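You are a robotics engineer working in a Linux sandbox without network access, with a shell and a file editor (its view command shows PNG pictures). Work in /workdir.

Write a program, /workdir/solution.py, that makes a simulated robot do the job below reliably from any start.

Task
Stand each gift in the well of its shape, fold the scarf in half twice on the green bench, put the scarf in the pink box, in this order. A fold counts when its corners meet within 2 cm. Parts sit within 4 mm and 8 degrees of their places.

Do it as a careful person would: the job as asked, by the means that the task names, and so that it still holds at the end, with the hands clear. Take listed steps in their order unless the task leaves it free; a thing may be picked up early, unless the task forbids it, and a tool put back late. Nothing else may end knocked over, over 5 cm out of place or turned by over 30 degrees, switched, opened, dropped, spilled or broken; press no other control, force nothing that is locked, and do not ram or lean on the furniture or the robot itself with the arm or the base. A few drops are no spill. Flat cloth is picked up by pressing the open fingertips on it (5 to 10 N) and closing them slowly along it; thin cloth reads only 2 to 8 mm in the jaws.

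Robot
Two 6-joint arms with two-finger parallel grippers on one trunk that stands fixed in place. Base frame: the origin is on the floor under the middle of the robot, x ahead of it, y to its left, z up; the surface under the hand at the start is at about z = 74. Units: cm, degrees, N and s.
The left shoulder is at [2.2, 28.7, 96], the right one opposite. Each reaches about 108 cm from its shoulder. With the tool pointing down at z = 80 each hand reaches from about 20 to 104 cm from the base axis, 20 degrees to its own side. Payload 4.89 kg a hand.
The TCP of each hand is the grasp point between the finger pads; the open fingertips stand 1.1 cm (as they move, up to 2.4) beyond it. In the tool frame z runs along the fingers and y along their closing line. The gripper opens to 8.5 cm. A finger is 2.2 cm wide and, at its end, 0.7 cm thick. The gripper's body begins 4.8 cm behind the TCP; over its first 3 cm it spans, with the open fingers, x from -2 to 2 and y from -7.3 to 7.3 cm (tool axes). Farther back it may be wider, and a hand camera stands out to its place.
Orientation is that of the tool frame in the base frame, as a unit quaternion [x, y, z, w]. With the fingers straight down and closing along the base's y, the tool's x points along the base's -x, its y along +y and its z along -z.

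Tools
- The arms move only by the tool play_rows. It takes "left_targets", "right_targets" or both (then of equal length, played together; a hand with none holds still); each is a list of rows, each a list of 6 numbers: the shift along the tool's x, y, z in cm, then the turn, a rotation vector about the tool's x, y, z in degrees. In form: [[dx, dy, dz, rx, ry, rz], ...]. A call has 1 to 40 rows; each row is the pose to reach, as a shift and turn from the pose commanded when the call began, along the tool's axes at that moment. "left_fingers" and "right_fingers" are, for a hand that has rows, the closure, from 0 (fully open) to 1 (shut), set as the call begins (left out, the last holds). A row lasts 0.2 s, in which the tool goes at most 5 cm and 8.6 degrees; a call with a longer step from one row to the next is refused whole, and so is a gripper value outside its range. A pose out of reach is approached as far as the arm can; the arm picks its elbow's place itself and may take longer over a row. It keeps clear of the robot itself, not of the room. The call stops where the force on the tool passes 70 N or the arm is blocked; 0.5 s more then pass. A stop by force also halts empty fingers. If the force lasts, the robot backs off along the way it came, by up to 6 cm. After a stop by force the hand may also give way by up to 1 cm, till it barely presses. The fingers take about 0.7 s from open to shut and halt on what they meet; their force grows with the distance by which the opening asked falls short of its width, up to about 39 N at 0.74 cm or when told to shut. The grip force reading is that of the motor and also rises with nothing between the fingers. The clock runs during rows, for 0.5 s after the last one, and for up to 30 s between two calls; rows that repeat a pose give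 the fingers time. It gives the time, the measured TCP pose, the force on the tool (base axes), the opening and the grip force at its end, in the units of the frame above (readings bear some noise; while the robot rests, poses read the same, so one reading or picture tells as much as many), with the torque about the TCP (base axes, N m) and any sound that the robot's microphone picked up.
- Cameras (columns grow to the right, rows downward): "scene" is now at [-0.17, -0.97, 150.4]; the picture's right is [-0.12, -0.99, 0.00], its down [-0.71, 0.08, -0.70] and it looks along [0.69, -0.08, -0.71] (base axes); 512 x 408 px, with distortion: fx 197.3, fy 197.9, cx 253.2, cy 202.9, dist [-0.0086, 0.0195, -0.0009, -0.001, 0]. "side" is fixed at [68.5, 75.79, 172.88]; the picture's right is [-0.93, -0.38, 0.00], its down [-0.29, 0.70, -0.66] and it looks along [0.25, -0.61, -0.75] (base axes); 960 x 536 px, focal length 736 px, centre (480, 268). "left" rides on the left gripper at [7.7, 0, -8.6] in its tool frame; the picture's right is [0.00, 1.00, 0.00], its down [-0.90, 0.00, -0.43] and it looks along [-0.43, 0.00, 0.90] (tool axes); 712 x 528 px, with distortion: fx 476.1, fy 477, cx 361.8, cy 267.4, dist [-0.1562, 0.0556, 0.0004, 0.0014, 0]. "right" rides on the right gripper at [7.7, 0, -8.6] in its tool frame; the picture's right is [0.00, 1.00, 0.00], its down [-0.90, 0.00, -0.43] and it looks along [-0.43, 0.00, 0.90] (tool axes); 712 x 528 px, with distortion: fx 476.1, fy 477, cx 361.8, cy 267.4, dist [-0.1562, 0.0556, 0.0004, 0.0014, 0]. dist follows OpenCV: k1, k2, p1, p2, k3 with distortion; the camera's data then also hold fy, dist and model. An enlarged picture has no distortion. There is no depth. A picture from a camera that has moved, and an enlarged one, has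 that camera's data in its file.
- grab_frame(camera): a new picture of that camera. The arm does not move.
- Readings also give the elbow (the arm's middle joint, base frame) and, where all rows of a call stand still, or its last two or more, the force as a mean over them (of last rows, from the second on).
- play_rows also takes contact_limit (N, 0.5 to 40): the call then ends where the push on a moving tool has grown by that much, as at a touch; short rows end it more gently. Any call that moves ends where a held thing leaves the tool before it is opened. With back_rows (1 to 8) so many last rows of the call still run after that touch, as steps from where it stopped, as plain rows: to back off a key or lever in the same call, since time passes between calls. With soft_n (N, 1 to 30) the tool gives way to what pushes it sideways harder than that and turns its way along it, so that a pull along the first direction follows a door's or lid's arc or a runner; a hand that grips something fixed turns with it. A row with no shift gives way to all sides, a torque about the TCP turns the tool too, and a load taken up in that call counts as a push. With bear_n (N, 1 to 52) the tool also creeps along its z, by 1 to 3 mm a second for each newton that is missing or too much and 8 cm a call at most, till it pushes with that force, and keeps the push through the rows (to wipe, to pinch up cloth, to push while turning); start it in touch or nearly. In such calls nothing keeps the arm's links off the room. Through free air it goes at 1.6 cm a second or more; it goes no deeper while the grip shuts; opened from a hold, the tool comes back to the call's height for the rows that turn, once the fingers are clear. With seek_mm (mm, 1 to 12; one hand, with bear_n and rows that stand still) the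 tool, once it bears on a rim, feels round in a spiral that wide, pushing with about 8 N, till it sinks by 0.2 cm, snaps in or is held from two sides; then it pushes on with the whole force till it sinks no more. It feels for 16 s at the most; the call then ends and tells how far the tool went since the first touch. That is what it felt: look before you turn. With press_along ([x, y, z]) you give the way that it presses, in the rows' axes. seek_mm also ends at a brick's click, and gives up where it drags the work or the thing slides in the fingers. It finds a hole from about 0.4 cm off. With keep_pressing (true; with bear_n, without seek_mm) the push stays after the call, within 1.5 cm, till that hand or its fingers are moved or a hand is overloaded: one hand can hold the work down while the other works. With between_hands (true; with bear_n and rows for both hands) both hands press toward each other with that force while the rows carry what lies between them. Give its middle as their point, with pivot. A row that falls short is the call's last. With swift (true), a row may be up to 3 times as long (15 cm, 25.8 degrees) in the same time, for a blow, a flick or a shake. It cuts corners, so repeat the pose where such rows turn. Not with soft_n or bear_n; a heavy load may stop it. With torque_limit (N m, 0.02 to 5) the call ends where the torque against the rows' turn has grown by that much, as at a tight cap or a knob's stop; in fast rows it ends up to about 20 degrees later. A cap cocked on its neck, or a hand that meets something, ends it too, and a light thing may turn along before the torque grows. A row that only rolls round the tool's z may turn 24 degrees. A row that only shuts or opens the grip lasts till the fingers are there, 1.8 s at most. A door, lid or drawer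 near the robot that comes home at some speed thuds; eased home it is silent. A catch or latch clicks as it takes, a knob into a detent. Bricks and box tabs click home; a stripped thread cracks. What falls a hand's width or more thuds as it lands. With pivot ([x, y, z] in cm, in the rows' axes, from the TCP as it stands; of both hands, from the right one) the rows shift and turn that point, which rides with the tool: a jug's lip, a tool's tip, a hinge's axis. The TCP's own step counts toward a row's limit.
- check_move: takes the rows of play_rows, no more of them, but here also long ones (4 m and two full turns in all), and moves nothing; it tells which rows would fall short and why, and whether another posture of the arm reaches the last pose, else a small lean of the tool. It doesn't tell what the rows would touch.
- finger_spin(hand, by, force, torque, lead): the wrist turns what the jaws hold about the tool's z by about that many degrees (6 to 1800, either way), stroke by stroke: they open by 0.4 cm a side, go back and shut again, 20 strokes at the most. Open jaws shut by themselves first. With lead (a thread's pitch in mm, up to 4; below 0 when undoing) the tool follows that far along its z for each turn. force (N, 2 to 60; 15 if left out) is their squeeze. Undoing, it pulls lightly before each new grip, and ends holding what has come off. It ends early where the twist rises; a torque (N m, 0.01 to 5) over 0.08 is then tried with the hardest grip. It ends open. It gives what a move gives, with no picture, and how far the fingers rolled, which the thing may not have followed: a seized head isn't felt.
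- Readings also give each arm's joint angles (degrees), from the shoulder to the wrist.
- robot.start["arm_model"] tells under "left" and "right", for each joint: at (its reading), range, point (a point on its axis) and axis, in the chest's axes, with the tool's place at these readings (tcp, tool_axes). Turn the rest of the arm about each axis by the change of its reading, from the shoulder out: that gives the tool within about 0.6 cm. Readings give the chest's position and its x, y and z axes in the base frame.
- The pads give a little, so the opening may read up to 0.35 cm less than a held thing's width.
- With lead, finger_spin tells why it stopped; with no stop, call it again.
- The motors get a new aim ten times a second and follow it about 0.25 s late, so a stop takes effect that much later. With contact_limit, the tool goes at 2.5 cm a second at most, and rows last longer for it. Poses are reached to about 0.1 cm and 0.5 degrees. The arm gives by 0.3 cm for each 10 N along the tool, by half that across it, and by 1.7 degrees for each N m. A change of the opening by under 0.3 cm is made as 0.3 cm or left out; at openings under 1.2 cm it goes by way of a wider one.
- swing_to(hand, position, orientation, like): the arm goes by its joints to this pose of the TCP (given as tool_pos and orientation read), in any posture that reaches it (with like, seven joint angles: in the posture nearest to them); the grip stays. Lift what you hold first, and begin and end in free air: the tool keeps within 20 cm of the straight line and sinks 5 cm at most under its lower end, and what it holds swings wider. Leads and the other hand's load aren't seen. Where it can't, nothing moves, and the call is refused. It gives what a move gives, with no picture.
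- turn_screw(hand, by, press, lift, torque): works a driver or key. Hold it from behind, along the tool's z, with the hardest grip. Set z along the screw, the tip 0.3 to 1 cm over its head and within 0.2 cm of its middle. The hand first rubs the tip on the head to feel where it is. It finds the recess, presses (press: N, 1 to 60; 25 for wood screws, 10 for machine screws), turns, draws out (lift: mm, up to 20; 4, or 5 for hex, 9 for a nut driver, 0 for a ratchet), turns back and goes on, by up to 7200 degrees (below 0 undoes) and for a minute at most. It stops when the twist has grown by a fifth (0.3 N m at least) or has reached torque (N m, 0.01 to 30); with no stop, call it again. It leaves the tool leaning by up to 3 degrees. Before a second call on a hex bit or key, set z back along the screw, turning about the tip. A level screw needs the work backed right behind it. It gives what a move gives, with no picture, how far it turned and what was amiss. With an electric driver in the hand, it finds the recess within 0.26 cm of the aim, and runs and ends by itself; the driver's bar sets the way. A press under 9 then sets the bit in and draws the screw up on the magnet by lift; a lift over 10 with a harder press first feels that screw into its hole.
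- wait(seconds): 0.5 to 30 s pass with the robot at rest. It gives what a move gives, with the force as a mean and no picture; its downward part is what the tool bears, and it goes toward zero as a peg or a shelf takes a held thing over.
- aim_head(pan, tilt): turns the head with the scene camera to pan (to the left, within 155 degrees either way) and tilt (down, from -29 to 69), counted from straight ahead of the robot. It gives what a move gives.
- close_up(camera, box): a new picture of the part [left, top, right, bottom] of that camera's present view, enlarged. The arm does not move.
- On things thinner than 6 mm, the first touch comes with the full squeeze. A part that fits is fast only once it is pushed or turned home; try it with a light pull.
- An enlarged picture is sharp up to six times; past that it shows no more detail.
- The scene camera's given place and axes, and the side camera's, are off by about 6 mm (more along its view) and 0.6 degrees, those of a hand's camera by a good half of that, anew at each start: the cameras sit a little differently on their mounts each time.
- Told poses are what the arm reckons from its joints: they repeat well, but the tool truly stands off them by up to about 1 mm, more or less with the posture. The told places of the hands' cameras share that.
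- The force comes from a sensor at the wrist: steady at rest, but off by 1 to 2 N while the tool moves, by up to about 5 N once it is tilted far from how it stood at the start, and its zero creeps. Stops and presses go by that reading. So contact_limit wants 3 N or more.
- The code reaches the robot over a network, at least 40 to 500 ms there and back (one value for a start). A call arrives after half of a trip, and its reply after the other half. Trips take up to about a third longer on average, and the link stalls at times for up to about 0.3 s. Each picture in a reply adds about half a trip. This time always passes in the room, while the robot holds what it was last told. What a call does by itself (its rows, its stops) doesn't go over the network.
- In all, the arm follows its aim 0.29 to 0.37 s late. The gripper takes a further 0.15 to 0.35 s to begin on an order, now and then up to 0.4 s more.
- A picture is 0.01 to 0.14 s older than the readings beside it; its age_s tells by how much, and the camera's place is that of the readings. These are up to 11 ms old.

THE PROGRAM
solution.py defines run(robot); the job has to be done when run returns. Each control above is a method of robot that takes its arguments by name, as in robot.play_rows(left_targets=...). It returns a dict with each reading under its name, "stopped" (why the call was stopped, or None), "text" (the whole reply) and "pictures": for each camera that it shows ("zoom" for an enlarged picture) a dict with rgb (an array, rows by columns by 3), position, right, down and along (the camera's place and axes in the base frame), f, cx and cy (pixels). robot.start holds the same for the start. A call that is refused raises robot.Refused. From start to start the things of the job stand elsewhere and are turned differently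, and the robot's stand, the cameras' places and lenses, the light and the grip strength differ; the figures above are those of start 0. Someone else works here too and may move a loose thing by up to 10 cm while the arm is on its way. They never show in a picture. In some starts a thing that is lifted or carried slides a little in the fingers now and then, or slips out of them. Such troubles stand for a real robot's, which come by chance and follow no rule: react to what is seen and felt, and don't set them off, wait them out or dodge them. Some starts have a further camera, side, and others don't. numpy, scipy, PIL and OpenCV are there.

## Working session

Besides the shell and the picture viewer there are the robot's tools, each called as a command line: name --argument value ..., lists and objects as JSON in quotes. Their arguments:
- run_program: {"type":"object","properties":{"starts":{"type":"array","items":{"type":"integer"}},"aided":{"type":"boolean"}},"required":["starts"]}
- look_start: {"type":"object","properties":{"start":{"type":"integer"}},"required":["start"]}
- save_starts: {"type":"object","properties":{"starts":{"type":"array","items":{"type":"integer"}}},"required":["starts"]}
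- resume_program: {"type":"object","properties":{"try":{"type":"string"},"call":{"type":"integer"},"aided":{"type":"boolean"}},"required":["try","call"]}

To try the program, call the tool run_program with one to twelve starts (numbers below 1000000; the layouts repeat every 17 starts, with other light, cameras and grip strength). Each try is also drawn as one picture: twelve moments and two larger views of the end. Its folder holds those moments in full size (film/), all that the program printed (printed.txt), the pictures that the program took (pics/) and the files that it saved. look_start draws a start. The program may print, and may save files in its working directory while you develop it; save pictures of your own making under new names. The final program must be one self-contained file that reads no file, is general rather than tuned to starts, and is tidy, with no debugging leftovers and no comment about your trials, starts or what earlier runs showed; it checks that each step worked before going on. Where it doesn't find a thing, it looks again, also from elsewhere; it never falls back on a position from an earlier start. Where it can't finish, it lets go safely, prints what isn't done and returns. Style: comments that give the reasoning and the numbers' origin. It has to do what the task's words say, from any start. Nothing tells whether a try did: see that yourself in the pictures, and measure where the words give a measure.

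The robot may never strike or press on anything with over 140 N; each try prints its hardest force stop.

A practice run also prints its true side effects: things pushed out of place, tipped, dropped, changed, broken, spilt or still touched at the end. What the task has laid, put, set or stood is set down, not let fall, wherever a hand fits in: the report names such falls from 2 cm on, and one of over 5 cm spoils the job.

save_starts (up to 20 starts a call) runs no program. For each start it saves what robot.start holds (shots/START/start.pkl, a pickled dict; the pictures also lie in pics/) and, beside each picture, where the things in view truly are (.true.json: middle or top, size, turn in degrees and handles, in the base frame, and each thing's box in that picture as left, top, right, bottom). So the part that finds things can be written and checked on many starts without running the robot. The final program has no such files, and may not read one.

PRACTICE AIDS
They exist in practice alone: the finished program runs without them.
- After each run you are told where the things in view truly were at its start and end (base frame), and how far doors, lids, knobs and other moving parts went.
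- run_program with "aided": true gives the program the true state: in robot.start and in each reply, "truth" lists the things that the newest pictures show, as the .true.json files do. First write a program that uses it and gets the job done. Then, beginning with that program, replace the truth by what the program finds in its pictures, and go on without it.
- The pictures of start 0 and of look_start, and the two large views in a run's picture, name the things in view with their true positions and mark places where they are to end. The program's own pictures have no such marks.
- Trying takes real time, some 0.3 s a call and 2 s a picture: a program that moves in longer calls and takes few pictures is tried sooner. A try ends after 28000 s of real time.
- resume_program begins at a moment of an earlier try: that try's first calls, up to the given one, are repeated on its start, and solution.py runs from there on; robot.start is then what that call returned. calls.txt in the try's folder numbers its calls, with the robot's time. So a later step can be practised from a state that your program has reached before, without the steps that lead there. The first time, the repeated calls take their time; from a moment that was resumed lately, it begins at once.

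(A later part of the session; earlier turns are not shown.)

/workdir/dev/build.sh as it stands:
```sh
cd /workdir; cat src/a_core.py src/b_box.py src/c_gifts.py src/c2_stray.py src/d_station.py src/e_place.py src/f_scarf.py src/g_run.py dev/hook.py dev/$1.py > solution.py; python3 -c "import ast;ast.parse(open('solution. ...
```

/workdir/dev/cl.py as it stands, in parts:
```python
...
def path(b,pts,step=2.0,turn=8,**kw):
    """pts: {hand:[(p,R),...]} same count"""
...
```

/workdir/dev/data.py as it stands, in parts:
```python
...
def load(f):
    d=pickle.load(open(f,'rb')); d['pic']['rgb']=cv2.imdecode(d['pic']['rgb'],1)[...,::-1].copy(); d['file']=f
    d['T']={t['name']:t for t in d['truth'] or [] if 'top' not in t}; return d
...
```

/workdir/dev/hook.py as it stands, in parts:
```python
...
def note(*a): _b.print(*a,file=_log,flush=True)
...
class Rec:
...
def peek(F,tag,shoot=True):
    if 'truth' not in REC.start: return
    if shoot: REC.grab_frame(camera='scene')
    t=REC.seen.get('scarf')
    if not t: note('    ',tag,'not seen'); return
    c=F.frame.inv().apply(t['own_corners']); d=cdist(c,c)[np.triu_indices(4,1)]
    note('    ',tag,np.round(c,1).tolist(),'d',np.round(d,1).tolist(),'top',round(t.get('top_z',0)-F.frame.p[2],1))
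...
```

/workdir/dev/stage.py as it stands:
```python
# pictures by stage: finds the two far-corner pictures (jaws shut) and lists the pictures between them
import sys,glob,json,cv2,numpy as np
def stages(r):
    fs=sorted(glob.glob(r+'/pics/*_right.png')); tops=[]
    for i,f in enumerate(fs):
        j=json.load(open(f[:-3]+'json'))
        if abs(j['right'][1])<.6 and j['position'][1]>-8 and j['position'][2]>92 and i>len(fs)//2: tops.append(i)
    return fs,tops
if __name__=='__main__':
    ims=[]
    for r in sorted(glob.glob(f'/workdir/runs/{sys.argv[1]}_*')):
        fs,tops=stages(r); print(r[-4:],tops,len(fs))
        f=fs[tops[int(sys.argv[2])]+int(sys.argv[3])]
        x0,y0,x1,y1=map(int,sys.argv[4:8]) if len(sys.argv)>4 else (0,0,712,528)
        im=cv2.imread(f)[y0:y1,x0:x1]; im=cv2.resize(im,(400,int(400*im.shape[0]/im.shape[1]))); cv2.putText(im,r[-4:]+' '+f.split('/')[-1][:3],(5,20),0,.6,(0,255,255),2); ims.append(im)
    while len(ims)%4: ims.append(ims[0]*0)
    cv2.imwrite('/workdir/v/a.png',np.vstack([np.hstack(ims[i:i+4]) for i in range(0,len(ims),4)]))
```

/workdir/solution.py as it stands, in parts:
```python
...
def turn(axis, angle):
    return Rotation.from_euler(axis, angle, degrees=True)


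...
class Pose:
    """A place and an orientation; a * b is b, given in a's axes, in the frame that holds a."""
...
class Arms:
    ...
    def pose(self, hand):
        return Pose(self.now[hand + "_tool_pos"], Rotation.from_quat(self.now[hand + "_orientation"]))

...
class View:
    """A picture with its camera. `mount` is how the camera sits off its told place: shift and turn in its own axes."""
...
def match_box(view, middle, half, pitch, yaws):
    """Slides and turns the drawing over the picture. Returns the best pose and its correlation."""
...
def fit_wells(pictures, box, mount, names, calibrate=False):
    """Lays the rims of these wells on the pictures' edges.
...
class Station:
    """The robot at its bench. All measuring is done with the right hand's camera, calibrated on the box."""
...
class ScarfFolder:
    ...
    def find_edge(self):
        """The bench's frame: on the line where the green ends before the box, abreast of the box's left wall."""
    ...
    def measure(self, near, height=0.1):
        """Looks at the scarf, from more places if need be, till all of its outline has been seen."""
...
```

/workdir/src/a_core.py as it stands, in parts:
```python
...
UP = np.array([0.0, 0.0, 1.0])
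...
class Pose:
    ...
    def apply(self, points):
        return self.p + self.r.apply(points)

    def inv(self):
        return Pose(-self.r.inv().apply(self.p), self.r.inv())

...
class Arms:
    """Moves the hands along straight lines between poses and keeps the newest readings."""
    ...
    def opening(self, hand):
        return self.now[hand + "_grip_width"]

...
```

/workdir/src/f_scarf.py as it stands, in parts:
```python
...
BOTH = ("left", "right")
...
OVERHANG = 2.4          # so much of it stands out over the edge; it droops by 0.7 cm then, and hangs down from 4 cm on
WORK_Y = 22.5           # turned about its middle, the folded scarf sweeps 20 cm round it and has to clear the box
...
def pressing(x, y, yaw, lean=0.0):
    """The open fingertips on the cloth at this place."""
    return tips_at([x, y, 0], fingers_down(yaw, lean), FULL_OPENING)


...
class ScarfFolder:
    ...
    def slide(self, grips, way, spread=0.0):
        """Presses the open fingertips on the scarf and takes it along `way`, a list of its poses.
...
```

View /workdir/v/a.png

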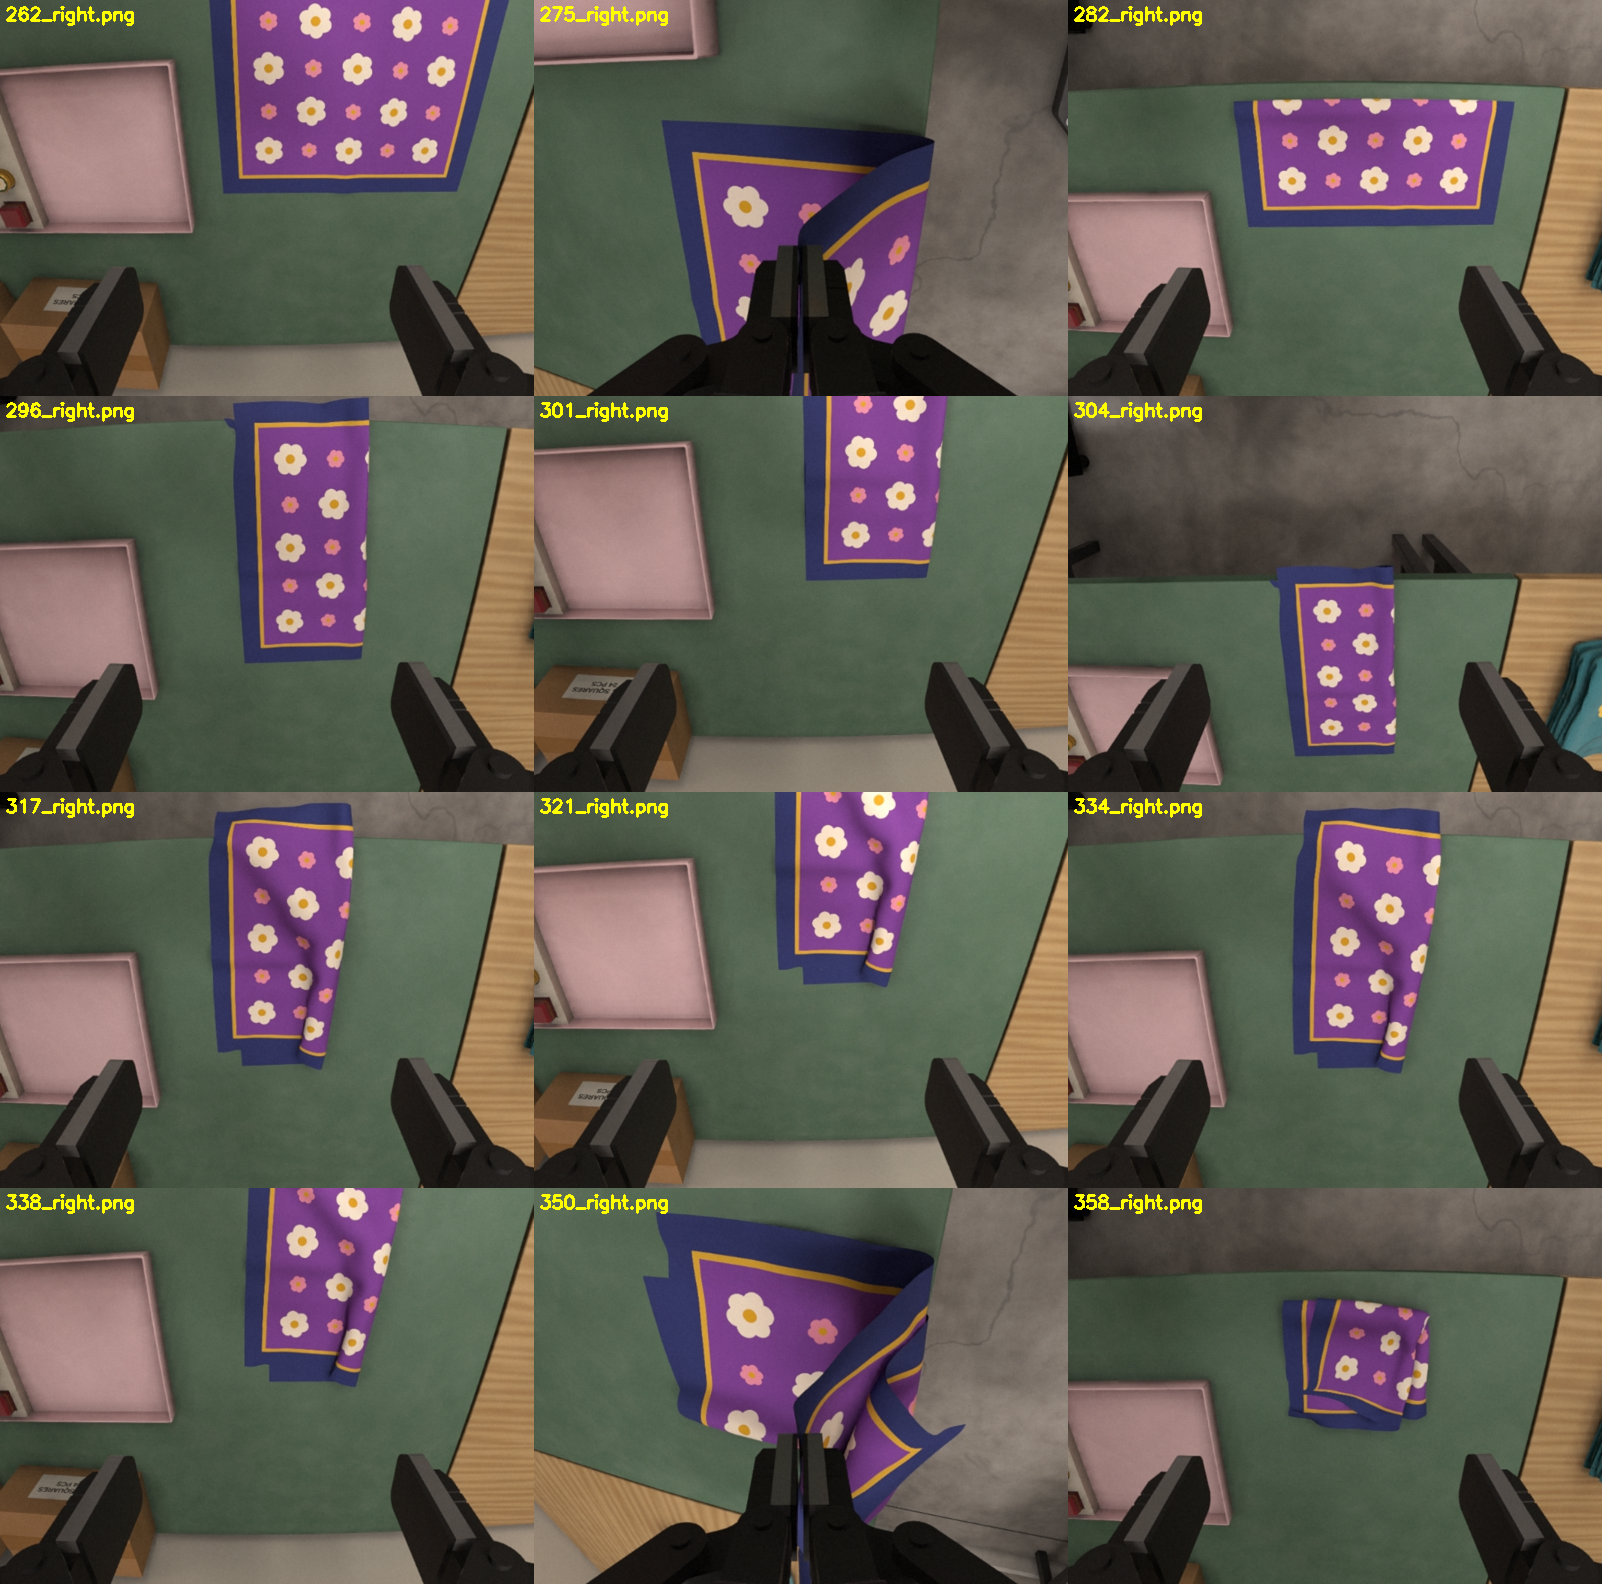

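```bash
cd /workdir; sed -i "s/if abs(j\['right'\]\[1\])<.6 and j\['position'\]\[1\]>-8 and j\['position'\]\[2\]>92 and i>len(fs)\/\/2: tops.append(i)/if abs(j['right'][1])<.6 and j['position'][1]>-22 and j['position'][2]>92 and i>len(fs)-22: tops.append(i)/; s/print(r\[-4:\],tops,len(fs))/tops=tops[-2:]; print(r[-4:],tops,len(fs))/" dev/stage.py; python3 dev/stage.py 072 0 2 200 0 540 380
```

```text
3009 [50, 54] 59
3010 [90, 94] 99
3011 [44, 49] 54
3012 [51, 56] 61
3013 [54, 59] 64
3014 [53, 56] 61
3015 [44, 48] 53
3016 [56, 61] 67
3017 [51, 55] 60
3018 [68, 73] 78
3019 [44, 53] 55
3020 [44, 48] 54
```

View /workdir/v/a.png

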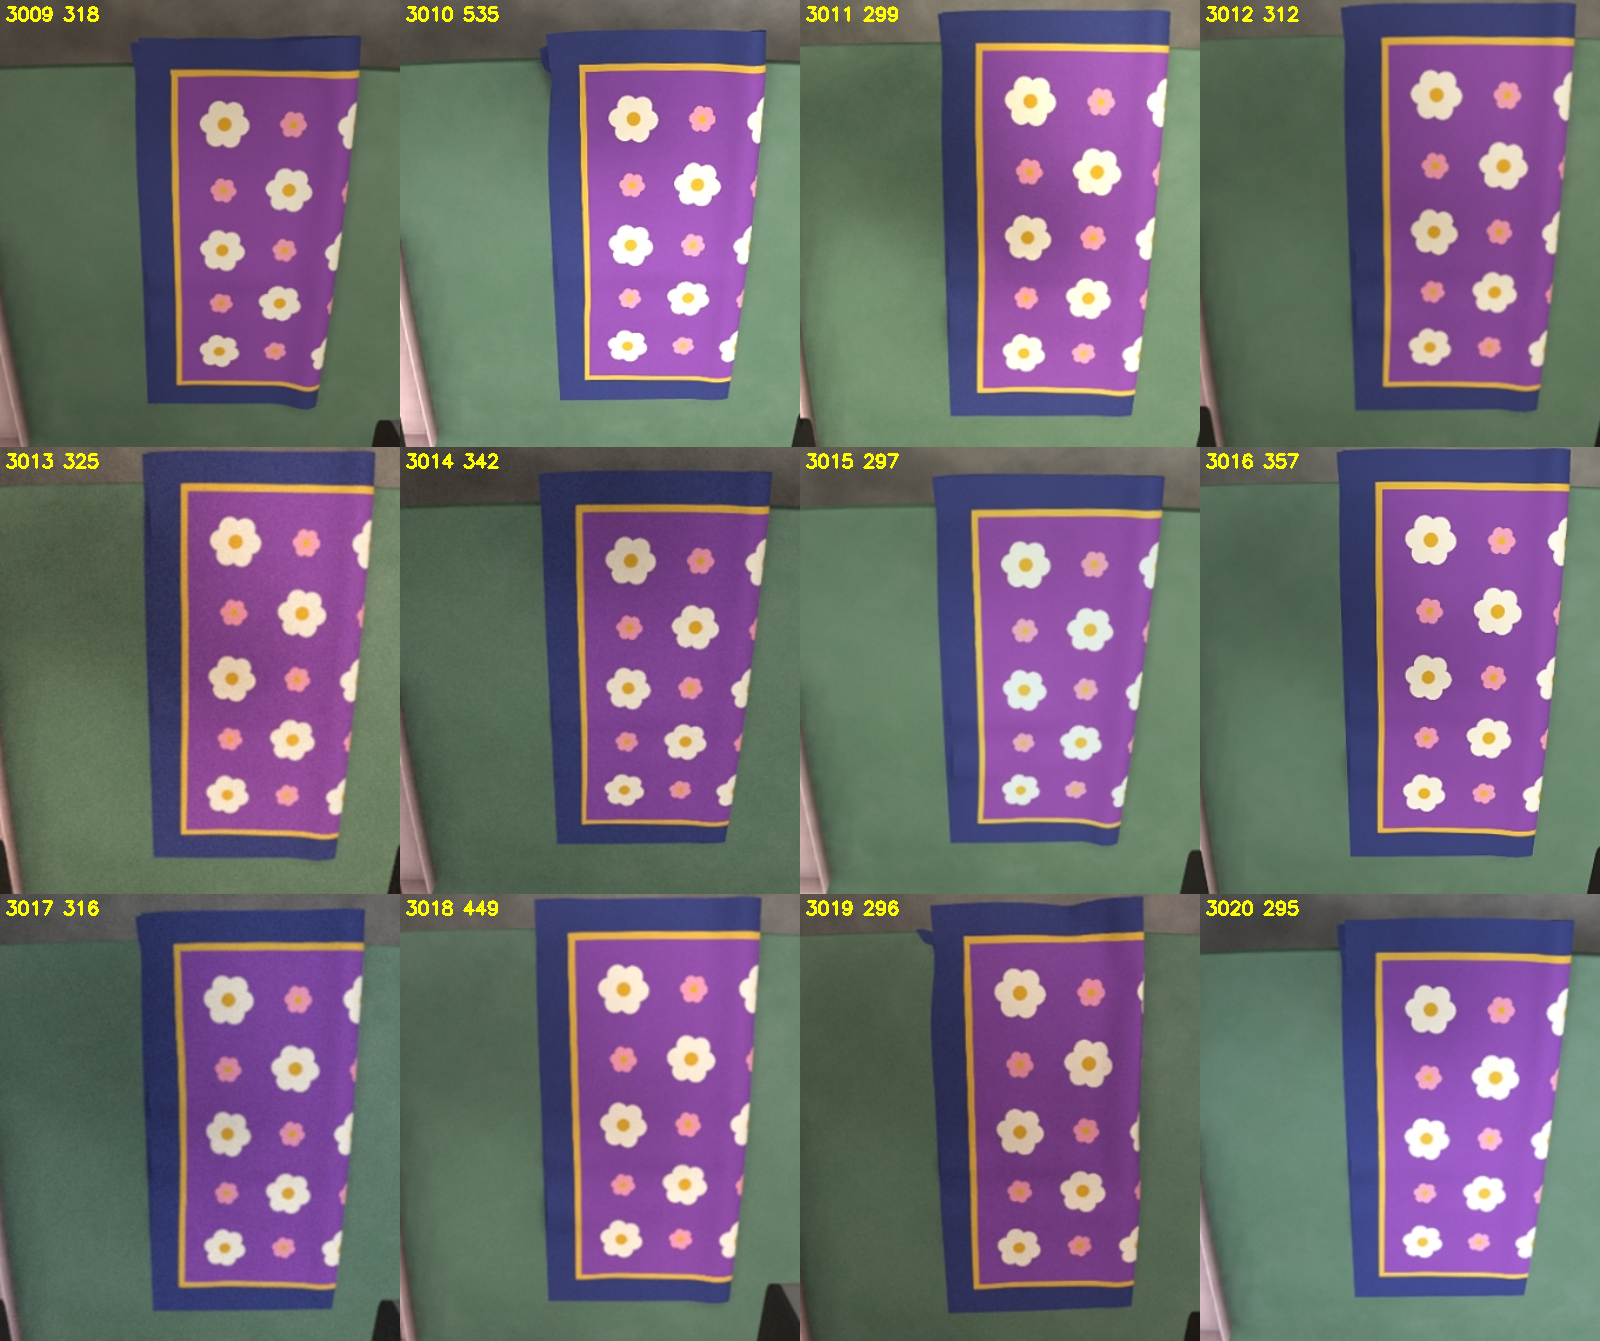

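```bash
cd /workdir; cat > dev/replay.py <<'E'
import sys,glob,json,cv2,numpy as np,importlib.util,pickle,os
sys.path.insert(0,'/workdir/dev')
from stage import stages
sp=importlib.util.spec_from_file_location('sol',os.environ.get('SOL','/workdir/solution.py')); S=importlib.util.module_from_spec(sp); sp.loader.exec_module(S)
np.set_printoptions(precision=2,suppress=True,linewidth=200)
def pic(f):
    j=json.load(open(f[:-3]+'json')); j['rgb']=cv2.imread(f)[...,::-1].copy(); return j
def setup(r):
    fs,tops=stages(r); fs=[f for f in fs if not f.endswith('000_right.png')]; fs,tops=stages(r); tops=tops[-2:]
    st=S.Station.__new__(S.Station); st.level=74.0
    c=r+'/cal.pkl'
    if not os.path.exists(c):
        box,_=S.match_box(S.View(pic(r+'/pics/000_scene.png')),[85,0,74],(45,60),1.0,range(0,360,8))
        k=[i for i,f in enumerate(fs) if abs(pic(f)['right'][0])>.9][0] if 1 else 0
        box,m=S.match_box(S.View(pic(fs[k-2])),box.p,(14,14),.4,box.yaw+np.arange(-24,25,2))
        box,mount,found=S.fit_wells([pic(f) for f in fs[k-1:k+3]],box,np.zeros(6),list(S.WELLS),True)
        pickle.dump((box.p,box.yaw,mount,found),open(c,'wb'))
    p,yaw,st.mount,found=pickle.load(open(c,'rb')); st.box=S.Pose(p,S.turn('z',yaw))
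    st.park=lambda h:None
    F=S.ScarfFolder.__new__(S.ScarfFolder); F.station=st
    q=[]
    st.look_at=lambda *a:S.View(pic(q.pop(0)),st.mount)
    # the edge picture: straight down, before the first fold
    e=[i for i,f in enumerate(fs[:tops[0]]) if pic(f)['along'][2]<-.999 and pic(f)['position'][2]>108][-1]
    q[:]=[fs[e]]; F.frame=F.find_edge()
    return F,fs,tops,q,e
if __name__=='__main__':
  for r in sorted(glob.glob(f'/workdir/runs/{sys.argv[1]}')):
    F,fs,tops,q,e=setup(r); print(r[-4:],F.frame.p)
    for a,b in ((e+1,tops[0]),(tops[0]+1,tops[1]),(tops[1]+1,tops[1]+3)):
        q[:]=fs[a:b]
        while q:
            n=q[0][-13:-10]
            try: p=F.measure(np.zeros(3))
            except IndexError: print('  ran out'); break
            print('  ',n,p.pose.p[:2],'yaw %.1f  %.2f x %.2f'%(p.pose.yaw,p.depth,p.width),'L',p.corners['left'][:2],'R',p.corners['right'][:2],'hem',p.hem.p[:2],'%.1f'%p.hem.yaw)
E
python3 dev/replay.py '072_*'
```

```text
3009 [57.46 -0.17 74.  ]
   256 [27.18 24.14] yaw 1.9  37.04 x 35.44 L [ 8.12 41.05] R [9.29 6.09] hem [ 8.71 23.57] 1.9
   277 [15.52 22.45] yaw 0.0  36.00 x 35.85 L [-2.47 40.22] R [-2.32  4.53] hem [-2.4  22.37] 0.2
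   303 [11.1  22.23] yaw 0.0  17.85 x 36.60 L [ 2.33 40.53] R [2.18 4.07] hem [ 2.25 22.3 ] -0.2
   318 [15.74 22.27] yaw 0.5  36.61 x 18.09 L [-2.5  30.76] R [-2.16 13.21] hem [-2.33 21.98] 1.1
   343 [11.41 21.53] yaw -2.9  17.74 x 18.39 L [ 3.61 30.29] R [ 2.15 12.89] hem [ 2.88 21.59] -4.8
   354 [ 6.75 22.53] yaw 0.0  18.75 x 18.00 L [-2.62 31.52] R [-2.32 13.53] hem [-2.47 22.52] 1.0
3010 [57.61 -0.09 74.  ]
   476 [21.03 26.72] yaw 7.9  37.19 x 35.53 L [ 0.22 41.51] R [5.05 6.69] hem [ 2.63 24.1 ] 7.9
   496 [15.6  22.53] yaw 0.0  36.15 x 36.00 L [-2.47 40.22] R [-2.47  4.53] hem [-2.47 22.37] 0.0
   521 [11.03 22.37] yaw 0.0  18.00 x 36.30 L [ 2.18 40.53] R [2.18 4.38] hem [ 2.18 22.45] 0.0
   535 [15.79 22.47] yaw 0.8  36.29 x 18.06 L [-2.35 30.61] R [-2.15 13.34] hem [-2.25 21.97] 0.7
   560 [11.7 22.3] yaw 0.0  17.85 x 18.15 L [ 3.23 30.47] R [ 2.93 13.38] hem [ 3.08 21.92] -1.0
   571 [ 6.9  22.97] yaw 0.0  18.45 x 18.00 L [-2.32 31.97] R [-2.18 14.12] hem [-2.25 23.05] 0.5
3011 [ 57.56 -20.04  74.  ]
   244 [24.86 26.43] yaw 8.2  36.95 x 35.44 L [ 4.07 41.12] R [9.11 6.38] hem [ 6.59 23.75] 8.2
   261 [15.67 22.45] yaw 0.0  36.00 x 35.85 L [-2.32 40.22] R [-2.18  4.53] hem [-2.25 22.37] 0.2
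   286 [10.95 22.3 ] yaw 0.0  17.85 x 36.15 L [ 2.03 40.38] R [2.03 4.23] hem [ 2.03 22.3 ] 0.0
   299 [15.37 22.42] yaw 0.5  36.16 x 18.09 L [-2.65 30.91] R [-2.3  13.36] hem [-2.48 22.14] 1.2
   326 [11.78 22.15] yaw 0.0  18.00 x 18.15 L [ 3.38 30.32] R [ 2.78 13.23] hem [ 3.08 21.77] -2.0
   337 [ 6.48 22.91] yaw 0.6  18.24 x 18.32 L [-2.65 31.8 ] R [-2.45 13.65] hem [-2.55 22.73] 0.6
3012 [ 62.52 -15.13  74.  ]
   249 [29.34 26.  ] yaw 6.3  36.96 x 35.40 L [ 9.09 41.4 ] R [12.92  6.53] hem [11.01 23.97] 6.3
   274 [15.67 22.45] yaw 0.0  36.00 x 35.85 L [-2.32 40.22] R [-2.18  4.53] hem [-2.25 22.37] 0.2
   298 [11.03 22.3 ] yaw 0.0  18.00 x 36.45 L [ 2.03 40.53] R [2.18 4.23] hem [ 2.1  22.38] 0.2
   312 [15.57 22.38] yaw 0.5  36.35 x 18.04 L [-2.65 31.05] R [-2.45 13.34] hem [-2.55 22.2 ] 0.6
   340 [11.32 21.67] yaw -4.6  17.94 x 18.59 L [ 3.55 31.26] R [ 1.74 13.17] hem [ 2.64 22.21] -5.7
   351 [ 6.97 22.83] yaw 2.2  18.64 x 18.11 L [-2.58 31.44] R [-1.94 13.54] hem [-2.26 22.49] 2.0
3013 [ 57.52 -10.16  74.  ]
   270 [27.19 23.39] yaw 4.2  36.87 x 35.39 L [ 7.58 39.51] R [10.14  4.47] hem [ 8.86 21.99] 4.2
   288 [15.6  22.45] yaw 0.0  35.85 x 35.85 L [-2.32 40.38] R [-2.32  4.68] hem [-2.32 22.53] 0.0
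   312 [10.95 22.45] yaw 0.0  17.85 x 36.45 L [ 2.18 40.67] R [2.18 4.38] hem [ 2.18 22.52] 0.0
   325 [15.52 22.22] yaw 0.0  36.30 x 18.00 L [-2.62 30.92] R [-2.62 13.23] hem [-2.62 22.07] 0.0
   352 [11.97 21.97] yaw -0.9  17.66 x 18.36 L [ 3.57 31.12] R [ 3.03 13.11] hem [ 3.3  22.11] -1.7
   363 [ 6.88 22.73] yaw 0.9  18.68 x 17.88 L [-2.52 31.49] R [-2.14 13.79] hem [-2.33 22.64] 1.2
3014 [57.58 -0.02 74.  ]
   281 [20.75 24.47] yaw 7.0  37.05 x 35.46 L [ 0.27 39.59] R [4.5  4.74] hem [ 2.38 22.16] 6.9
   302 [15.67 22.53] yaw 0.0  36.00 x 36.00 L [-2.32 40.38] R [-2.32  4.53] hem [-2.32 22.45] 0.0
   328 [11.18 22.75] yaw 0.0  18.00 x 36.15 L [ 2.33 40.67] R [2.33 4.68] hem [ 2.33 22.68] 0.0
   342 [15.42 22.57] yaw 0.6  36.08 x 18.06 L [-2.65 31.06] R [-2.45 13.49] hem [-2.55 22.27] 0.6
   361 [11.62 21.99] yaw -1.0  18.34 x 18.14 L [ 3.27 30.36] R [ 2.43 13.11] hem [ 2.85 21.74] -2.8
   372 [ 6.38 22.83] yaw 0.0  18.30 x 18.30 L [-2.77 31.97] R [-2.47 13.68] hem [-2.62 22.82] 0.9
3015 [62.44 -5.17 74.  ]
   236 [28.81 24.05] yaw 2.1  37.10 x 35.37 L [ 9.73 40.89] R [10.95  5.93] hem [10.34 23.41] 2.0
   256 [15.45 22.3 ] yaw 0.0  35.85 x 35.85 L [-2.32 40.22] R [-2.47  4.53] hem [-2.4  22.37] -0.2
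   283 [11.1  22.38] yaw 0.0  17.85 x 36.30 L [ 2.18 40.38] R [2.33 4.23] hem [ 2.25 22.3 ] 0.2
   297 [15.68 22.32] yaw 0.7  36.51 x 18.06 L [-2.66 30.9 ] R [-2.45 13.33] hem [-2.55 22.12] 0.7
   323 [11.39 21.38] yaw -3.5  17.64 x 18.13 L [ 4.18 29.38] R [ 2.12 13.06] hem [ 3.15 21.22] -7.2
   334 [ 6.46 22.49] yaw -0.6  18.30 x 18.69 L [-2.45 31.7 ] R [-2.65 13.4 ] hem [-2.55 22.55] -0.6
3016 [57.51 -5.06 74.  ]
   300 [28.02 24.99] yaw 2.0  37.18 x 35.42 L [ 8.86 41.79] R [10.08  6.8 ] hem [ 9.47 24.3 ] 2.0
   319 [15.6  22.45] yaw 0.0  35.85 x 35.85 L [-2.32 40.38] R [-2.32  4.53] hem [-2.32 22.45] 0.0
   344 [10.95 22.38] yaw 0.0  17.85 x 36.30 L [ 2.03 40.53] R [2.18 4.38] hem [ 2.1  22.45] 0.2
   357 [15.34 22.47] yaw 0.6  36.25 x 18.05 L [-2.8  31.06] R [-2.6  13.49] hem [-2.7  22.27] 0.7
   385 [11.41 22.06] yaw -1.6  18.00 x 18.46 L [ 3.4  30.08] R [ 2.25 13.14] hem [ 2.82 21.61] -3.9
   396 [ 6.59 22.62] yaw 1.4  18.75 x 18.11 L [-2.99 31.34] R [-2.42 13.44] hem [-2.71 22.39] 1.8
3017 [ 57.54 -20.26  74.  ]
   255 [27.89 26.89] yaw 9.5  37.03 x 35.45 L [ 6.75 41.03] R [12.59  6.47] hem [ 9.67 23.75] 9.6
   279 [15.62 22.61] yaw 0.4  35.82 x 35.95 L [-2.34 40.21] R [-2.16  4.66] hem [-2.25 22.43] 0.3
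   303 [11.03 22.53] yaw 0.0  18.00 x 36.00 L [ 2.18 40.53] R [2.18 4.53] hem [ 2.18 22.53] 0.0
   316 [15.63 22.34] yaw 0.9  36.05 x 18.00 L [-2.51 30.6 ] R [-1.99 13.19] hem [-2.25 21.89] 1.7
   340 [12.02 21.38] yaw -2.1  17.89 x 18.15 L [ 3.72 29.66] R [ 2.83 12.71] hem [ 3.27 21.19] -3.0
   351 [ 6.75 22.67] yaw 0.0  18.45 x 18.30 L [-2.47 31.67] R [-2.32 13.68] hem [-2.4  22.67] 0.5
3018 [ 56.43 -35.31  74.  ]
   391 [26.75 42.63] yaw 6.0  38.00 x 29.00 L [ 6.49 54.84] R [10.01 26.3 ] hem [ 8.25 40.57] 7.0
   408 [13.95 41.65] yaw 0.0  37.35 x 26.85 L [-4.27 55.08] R [-4.72 29.27] hem [-4.5  42.17] -1.0
  ran out
   436 [ 8.93 41.65] yaw 0.0  18.30 x 26.85 L [ 0.23 55.08] R [-0.07 28.52] hem [ 0.08 41.8 ] -0.6
   449 [13.2  46.52] yaw 0.0  36.15 x 17.10 L [-4.87 55.08] R [-4.57 38.12] hem [-4.72 46.6 ] 1.0
   476 [ 9.49 45.23] yaw -4.4  18.11 x 17.76 L [ 1.72 54.19] R [-0.11 37.46] hem [ 0.81 45.83] -6.2
   486 [ 4.43 46.22] yaw 0.0  18.30 x 17.70 L [-4.43 55.08] R [-4.72 37.52] hem [-4.57 46.3 ] -1.0
3019 [57.6  -5.15 74.  ]
   238 [28.38 25.5 ] yaw 7.7  37.20 x 35.43 L [ 7.63 40.33] R [12.35  5.54] hem [ 9.99 22.93] 7.7
   257 [15.83 22.6 ] yaw 0.0  36.00 x 35.85 L [-2.18 40.38] R [-2.18  4.68] hem [-2.18 22.53] 0.0
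   282 [10.88 22.53] yaw 0.0  18.00 x 36.00 L [ 2.03 40.53] R [2.03 4.53] hem [ 2.03 22.53] 0.0
   296 [15.66 22.21] yaw 1.8  35.95 x 17.92 L [-2.53 29.53] R [-1.82 12.72] hem [-2.18 21.12] 2.4
   317 [14.33 18.88] yaw -1.8  37.08 x 17.94 L [-3.92 27.72] R [-2.99 11.31] hem [-3.46 19.51] 3.3
   334 [15.23 20.91] yaw -4.0  37.16 x 18.09 L [-2.71 30.36] R [-2.75 14.03] hem [-2.73 22.2 ] -0.1
   358 [12.9  20.58] yaw 0.0  19.35 x 19.80 L [ 4.73 29.57] R [ 3.53 10.68] hem [ 4.13 20.12] -3.6
3020 [57.61 -0.11 74.  ]
   233 [23.42 26.22] yaw 5.1  37.02 x 35.46 L [ 3.51 42.  ] R [6.65 7.05] hem [ 5.08 24.53] 5.1
   253 [15.45 22.67] yaw 0.0  35.85 x 36.00 L [-2.47 40.38] R [-2.47  4.68] hem [-2.47 22.53] 0.0
   281 [11.1 22.3] yaw 0.0  17.85 x 36.15 L [ 2.18 40.38] R [2.33 4.38] hem [ 2.25 22.38] 0.2
   295 [15.53 22.54] yaw 0.5  36.06 x 18.03 L [-2.5 31.2] R [-2.31 13.64] hem [-2.4  22.42] 0.6
   321 [11.91 21.44] yaw -4.0  17.96 x 18.55 L [ 3.73 31.11] R [ 2.44 12.93] hem [ 3.09 22.02] -4.1
   332 [ 7.03 22.96] yaw 1.2  18.77 x 18.25 L [-2.53 31.77] R [-1.98 13.75] hem [-2.26 22.76] 1.8
```

```bash
cd /workdir; cat >> dev/hook.py <<'E'
def restore2(robot,run,edge):
    R=Rec(robot); R.start.setdefault('truth',[]); S=Station.__new__(Station); R.job=S; S.robot=R; S.arms=Arms(R)
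    p,yaw,S.mount,_=_pk.load(open(f'/workdir/runs/{run}/cal.pkl','rb')); S.level=74.0; S.box=Pose(p,turn('z',yaw))
    F=ScarfFolder.__new__(ScarfFolder); F.station=S; F.arms=S.arms; F.frame=Pose([*edge,74.0])
    return R,S,F
def trace(R,F):
    mv=F.arms.move
    def move(paths,**kw):
        r=mv(paths,**kw)
        note('  call',R.n,r,{k:v for k,v in kw.items()},[(h,F.frame.inv().apply(F.arms.pose(h).p),F.arms.now[h+'_wrist_force']) for h in paths]); peek(F,'   ')
        return r
    F.arms.move=move
E
cat > dev/g17.py <<'E'
def run(robot):
    R,S,F=restore2(robot,'072_start3019',(57.6,-5.15)); peek(F,'start'); trace(R,F)
    ends = {"left": pressing(3.3, 11, -45), "right": pressing(2.2, -14, 90)}
    turned = {hand: Pose([18, 0, 0], turn("z", -90)) * grip for hand, grip in ends.items()}
    F.slide(turned,[Pose([-2.18,21.12,0],turn('z',2.4)),Pose([-OVERHANG, WORK_Y, 0])])
    F.measure(np.array([15,22.5,0]))
E
sh dev/build.sh g17
```

```text
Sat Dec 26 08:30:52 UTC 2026
```

resume_program --try "072_start3019" --call 266 --aided true

```text
start 3019: the program ran to its end; ended at 440 s after 28 calls; force stops 0; side effects: none; picture: runs/073_start3019/film.png
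truly, at the start (base frame, cm): ring box middle [61.2, -0.5, 75.5], turned 143.0 degrees; scent bottle middle [61.1, -33.9, 76.2], turned -116.0 degrees; pill box middle [64.8, -16.1, 75.2], turned -84.0 degrees; lipstick case middle [84.1, -49.4, 77.2], turned -84.0 degrees; scarf ring middle [65.1, -22.4, 75.2], turned -97.0 degrees; brooch box middle [73.0, -52.2, 75.4], turned -157.0 degrees; locket box middle [67.2, -31.1, 75.3], turned -58.0 degrees; scarf middle [85.4, 20.4, 74.1], its own corners [[65.2, 35.3, 74.0], [69.9, 0.5, 74.0], [105.6, 5.2, 74.0], [100.9, 40.3, 74.0]], 100% lying open; green bench top [92.7, -17.5, 74.0], turned -90.0 degrees; pink box top [84.0, -17.5, 74.4], turned -90.0 degrees; pink box middle [84.0, -23.5, 75.5], turned -90.0 degrees
truly, at the end (base frame, cm): ring box middle [92.8, -32.8, 76.7], turned 180.0 degrees; scent bottle middle [89.9, -38.3, 77.3], turned 90.0 degrees; pill box middle [86.8, -32.8, 76.4], turned -84.0 degrees; lipstick case middle [83.9, -38.3, 78.4], turned -90.0 degrees; scarf ring middle [81.1, -32.9, 76.4], turned -97.0 degrees; brooch box middle [78.3, -38.2, 76.5], turned 90.0 degrees; locket box middle [75.3, -32.8, 76.5], turned -87.0 degrees; scarf middle [72.2, 15.9, 74.2], its own corners [[89.1, 6.4, 74.0], [54.7, 7.9, 72.1], [57.0, 7.2, 73.9], [90.6, 8.4, 74.0]], 50% lying open; green bench top [92.7, -17.5, 74.0], turned -90.0 degrees; pink box top [84.0, -17.5, 74.4], turned -90.0 degrees; folded teal t-shirt middle [78.6, 62.9, 79.2], turned -91.0 degrees; folded teal t-shirt middle [79.4, 62.3, 77.1], turned -89.0 degrees; folded teal t-shirt middle [79.2, 62.7, 75.0], turned -89.0 degrees
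truly, parts that move: ink pad lid turns from 0 (shut) to 175 (open) degrees: -0 at the start, -0 to -0 on the way, -0 at the end
```

```bash
cd /workdir; cat runs/073_*/log.txt
```

```text
     start [[33.6, 14.0, 0.1], [-1.9, 13.6, -0.3], [-0.2, 12.4, 0.0], [33.8, 13.8, 0.0]] d [35.5, 33.8, 0.3, 2.0, 35.7, 34.0] top 1.5
  call 2 None {'opening': 8.5} [('right', array([1.8 , 9.13, 6.1 ]), [-0.6, -0.5, -0.2])]
         [[33.6, 14.0, 0.1], [-1.9, 13.6, -0.3], [-0.2, 12.4, 0.0], [33.8, 13.8, 0.0]] d [35.5, 33.8, 0.3, 2.0, 35.7, 34.0] top 1.5
  call 4 None {'opening': 8.5} [('left', array([27.01, 29.01,  6.2 ]), [-0.4, -0.5, 0.5])]
         [[33.6, 14.0, 0.1], [-1.9, 13.6, -0.3], [-0.2, 12.4, 0.0], [33.8, 13.8, 0.0]] d [35.5, 33.8, 0.3, 2.0, 35.7, 34.0] top 1.5
  call 6 None {} [('left', array([26.93, 19.04,  6.05]), [-0.6, -0.1, -0.1]), ('right', array([ 1.94, 19.12,  6.11]), [-0.4, -0.6, -0.2])]
         [[33.6, 14.0, 0.1], [-1.9, 13.6, -0.3], [-0.2, 12.4, 0.0], [33.8, 13.8, 0.0]] d [35.5, 33.8, 0.3, 2.0, 35.7, 34.0] top 1.5
  call 8 None {'step': 3} [('left', array([26.94, 19.09,  2.69]), [-1.1, -0.3, 0.1]), ('right', array([ 1.9 , 19.01,  2.76]), [-1.0, -0.4, 1.0])]
         [[33.6, 14.0, 0.1], [-1.9, 13.6, -0.3], [-0.2, 12.4, 0.0], [33.8, 13.8, 0.0]] d [35.5, 33.8, 0.3, 2.0, 35.7, 34.0] top 1.5
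  call 10 stopped in row 8 (left hand): the force on the tool changed by as much as was asked; the commanded pose now lies on the row's line, as far along as the tool got {'step': 0.3, 'contact_limit': 3.5} [('left', array([26.98, 19.08,  1.25]), [-0.8, 0.4, 1.3])]
         [[33.6, 14.0, 0.1], [-1.9, 13.6, -0.3], [-0.2, 12.4, 0.0], [33.8, 13.8, 0.0]] d [35.5, 33.8, 0.2, 2.0, 35.7, 34.0] top 1.5
  call 12 stopped in row 8 (right hand): the force on the tool changed by as much as was asked; the commanded pose now lies on the row's line, as far along as the tool got {'step': 0.3, 'contact_limit': 3.5} [('right', array([ 1.91, 19.01,  1.22]), [0.2, -1.0, 1.0])]
         [[33.6, 14.0, 0.1], [-2.0, 13.6, 0.1], [-0.2, 12.4, 0.0], [33.8, 13.8, 0.0]] d [35.6, 33.8, 0.2, 2.1, 35.8, 34.0] top 1.5
  call 14 None {'step': 1.5, 'bear_n': 7.5} [('left', array([26.66, 19.12,  1.19]), [1.1, -0.2, 4.6]), ('right', array([ 1.79, 20.13,  1.14]), [1.7, -3.0, 8.4])]
         [[33.1, 13.8, 0.2], [-2.0, 14.6, -0.6], [-0.1, 13.2, 0.0], [33.4, 13.6, 0.0]] d [35.1, 33.2, 0.4, 2.4, 35.4, 33.5] top 1.5
  slid None [([1.1, -0.2, 4.6], array([ 0.06, -0.08, -0.06])), ([1.7, -3.0, 8.4], array([ 0.19, -0.17, -0.08]))]
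  call 16 None {'step': 3} [('left', array([23.62, 29.21, 11.82]), [-0.4, 0.1, -0.5]), ('right', array([-1.39, 10.2 , 11.71]), [-0.6, -0.1, 0.2])]
         [[31.4, 11.6, 0.0], [-3.0, 13.0, -1.8], [-0.6, 12.4, -0.1], [33.0, 13.6, 0.0]] d [34.5, 32.0, 2.6, 3.0, 36.0, 33.6] top 1.6
  call 18 None {'opening': 8.5} [('left', array([-9.54, 53.13, 28.16]), [-0.6, 0.8, -0.9])]
         [[31.5, 11.6, 0.0], [-2.9, 13.0, -1.9], [-0.6, 12.4, -0.1], [33.0, 13.6, 0.0]] d [34.5, 32.1, 2.5, 3.0, 36.0, 33.6] top 1.6
  call 21 None {'opening': 8.5} [('right', array([ 6.98, 17.45, 37.25]), [0.2, -1.0, -0.3])]
         [[31.5, 11.6, 0.0], [-2.9, 13.0, -1.9], [-0.6, 12.4, -0.1], [33.0, 13.6, 0.0]] d [34.5, 32.1, 2.5, 3.0, 36.0, 33.6] top 1.6
  call 26 None {'opening': 8.5} [('right', array([13.79, 16.48, 38.41]), [0.3, -0.6, 0.4])]
         [[31.5, 11.6, 0.0], [-2.9, 13.0, -1.9], [-0.6, 12.4, -0.1], [33.0, 13.6, 0.0]] d [34.5, 32.1, 2.5, 3.0, 36.0, 33.6] top 1.6
  piece [14.77 21.17] -1.3 36.62 18.52 near [-3.34 29.19] [-2.82 13.24] views 2
     true [[31.5, 11.6, 0.0], [-2.9, 13.0, -1.9], [-0.6, 12.4, -0.1], [33.0, 13.6, 0.0]] d [34.5, 32.1, 2.5, 3.0, 36.0, 33.6] top 1.6
```

```bash
cd /workdir; cat > dev/g18.py <<'E'
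def run(robot):
    R,S,F=restore2(robot,'072_start3019',(57.6,-5.15)); peek(F,'start')
    ends = {"left": pressing(3.3, 11, -45), "right": pressing(2.2, -14, 90)}
    turned = {hand: Pose([18, 0, 0], turn("z", -90)) * grip for hand, grip in ends.items()}
    def off(hands=BOTH):
        R.grab_frame(camera='right'); R.grab_frame(camera='left'); peek(F,'pressed')
        for dz in (1,1,2,2,3):
            F.arms.move({h:[F.arms.pose(h)+dz*UP]*2 for h in hands},step=3)
            R.grab_frame(camera='right'); R.grab_frame(camera='left'); peek(F,'up %d'%dz); note([(F.arms.now[h+'_wrist_force'],F.arms.opening(h)) for h in hands])
    F.hands_off=off
    F.slide(turned,[Pose([-2.18,21.12,0],turn('z',2.4)),Pose([-OVERHANG, WORK_Y, 0])])
E
sh dev/build.sh g18
```

```text
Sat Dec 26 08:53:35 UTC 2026
```

resume_program --try "072_start3019" --call 266 --aided true

```text
start 3019: the program ran to its end; ended at 436 s after 31 calls; force stops 0; side effects: none; picture: runs/074_start3019/film.png
truly, at the start (base frame, cm): ring box middle [61.2, -0.5, 75.5], turned 143.0 degrees; scent bottle middle [61.1, -33.9, 76.2], turned -116.0 degrees; pill box middle [64.8, -16.1, 75.2], turned -84.0 degrees; lipstick case middle [84.1, -49.4, 77.2], turned -84.0 degrees; scarf ring middle [65.1, -22.4, 75.2], turned -97.0 degrees; brooch box middle [73.0, -52.2, 75.4], turned -157.0 degrees; locket box middle [67.2, -31.1, 75.3], turned -58.0 degrees; scarf middle [85.4, 20.4, 74.1], its own corners [[65.2, 35.3, 74.0], [69.9, 0.5, 74.0], [105.6, 5.2, 74.0], [100.9, 40.3, 74.0]], 100% lying open; green bench top [92.7, -17.5, 74.0], turned -90.0 degrees; pink box top [84.0, -17.5, 74.4], turned -90.0 degrees; pink box middle [84.0, -23.5, 75.5], turned -90.0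 degrees
truly, at the end (base frame, cm): ring box middle [92.8, -32.8, 76.7], turned 180.0 degrees; scent bottle middle [89.9, -38.3, 77.3], turned 90.0 degrees; pill box middle [86.8, -32.8, 76.4], turned -84.0 degrees; lipstick case middle [83.9, -38.3, 78.4], turned -90.0 degrees; scarf ring middle [81.1, -32.9, 76.4], turned -97.0 degrees; brooch box middle [78.3, -38.2, 76.5], turned 90.0 degrees; locket box middle [75.3, -32.8, 76.5], turned -87.0 degrees; scarf middle [73.3, 17.1, 74.2], its own corners [[90.9, 8.7, 74.1], [55.7, 9.4, 73.5], [57.6, 8.1, 74.0], [91.1, 8.5, 74.0]], 49% lying open; green bench top [92.7, -17.5, 74.0], turned -90.0 degrees; pink box top [84.0, -17.5, 74.4], turned -90.0 degrees; pink box middle [84.0, -23.5, 75.5], turned -90.0 degrees
```

```bash
cd /workdir; cat runs/074_*/log.txt; python3 - <<'E'
import glob,cv2,numpy as np
r=sorted(glob.glob('/workdir/runs/074_*/pics/*_right.png'))[-6:]; l=sorted(glob.glob('/workdir/runs/074_*/pics/*_left.png'))[-6:]
ims=[cv2.resize(cv2.imread(f),(534,396)) for f in r+l]
cv2.imwrite('/workdir/v/a.png',np.vstack([np.hstack(ims[i:i+3]) for i in range(0,12,3)]))
E
```

```text
     start [[33.6, 14.0, 0.1], [-1.9, 13.6, -0.3], [-0.2, 12.4, 0.0], [33.8, 13.8, 0.0]] d [35.5, 33.8, 0.3, 2.0, 35.7, 34.0] top 1.5
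  slid None [([0.8, -1.0, 5.3], array([ 0.11, -0.07, -0.05])), ([1.5, -4.3, 8.1], array([ 0.12, -0.14, -0.07]))]
     pressed [[33.3, 13.8, 0.2], [-1.9, 14.4, -0.2], [0.2, 13.0, 0.0], [33.5, 13.6, 0.0]] d [35.2, 33.1, 0.3, 2.5, 35.4, 33.3] top 1.5
     up 1 [[33.3, 13.8, 0.1], [-1.9, 14.6, -0.5], [0.0, 13.2, 0.0], [33.5, 13.6, 0.0]] d [35.2, 33.3, 0.3, 2.4, 35.4, 33.5] top 1.5
[([-1.0, -0.4, 0.2], 8.52), ([0.4, -0.2, 0.2], 8.52)]
     up 1 [[33.3, 13.8, 0.1], [-1.9, 14.6, -0.5], [0.0, 13.2, 0.0], [33.5, 13.6, 0.0]] d [35.2, 33.3, 0.3, 2.4, 35.4, 33.5] top 1.5
[([-0.4, 0.0, 0.0], 8.52), ([0.4, -0.2, 0.3], 8.52)]
     up 2 [[33.3, 13.8, 0.1], [-1.9, 14.6, -0.5], [0.0, 13.2, 0.0], [33.5, 13.6, 0.0]] d [35.2, 33.3, 0.3, 2.4, 35.4, 33.5] top 1.5
[([0.3, -0.1, -1.4], 8.52), ([0.1, 0.3, 0.1], 8.52)]
     up 2 [[33.3, 13.8, 0.1], [-1.9, 14.6, -0.5], [0.0, 13.2, 0.0], [33.5, 13.6, 0.0]] d [35.2, 33.3, 0.3, 2.4, 35.4, 33.5] top 1.5
[([-0.5, 0.6, -0.9], 8.52), ([0.5, -0.9, -1.0], 8.52)]
     up 3 [[33.3, 13.8, 0.1], [-1.9, 14.6, -0.5], [0.0, 13.2, 0.0], [33.5, 13.6, 0.0]] d [35.2, 33.3, 0.3, 2.4, 35.4, 33.5] top 1.5
[([-0.2, 0.6, 0.4], 8.52), ([0.3, 0.0, -0.6], 8.52)]
```

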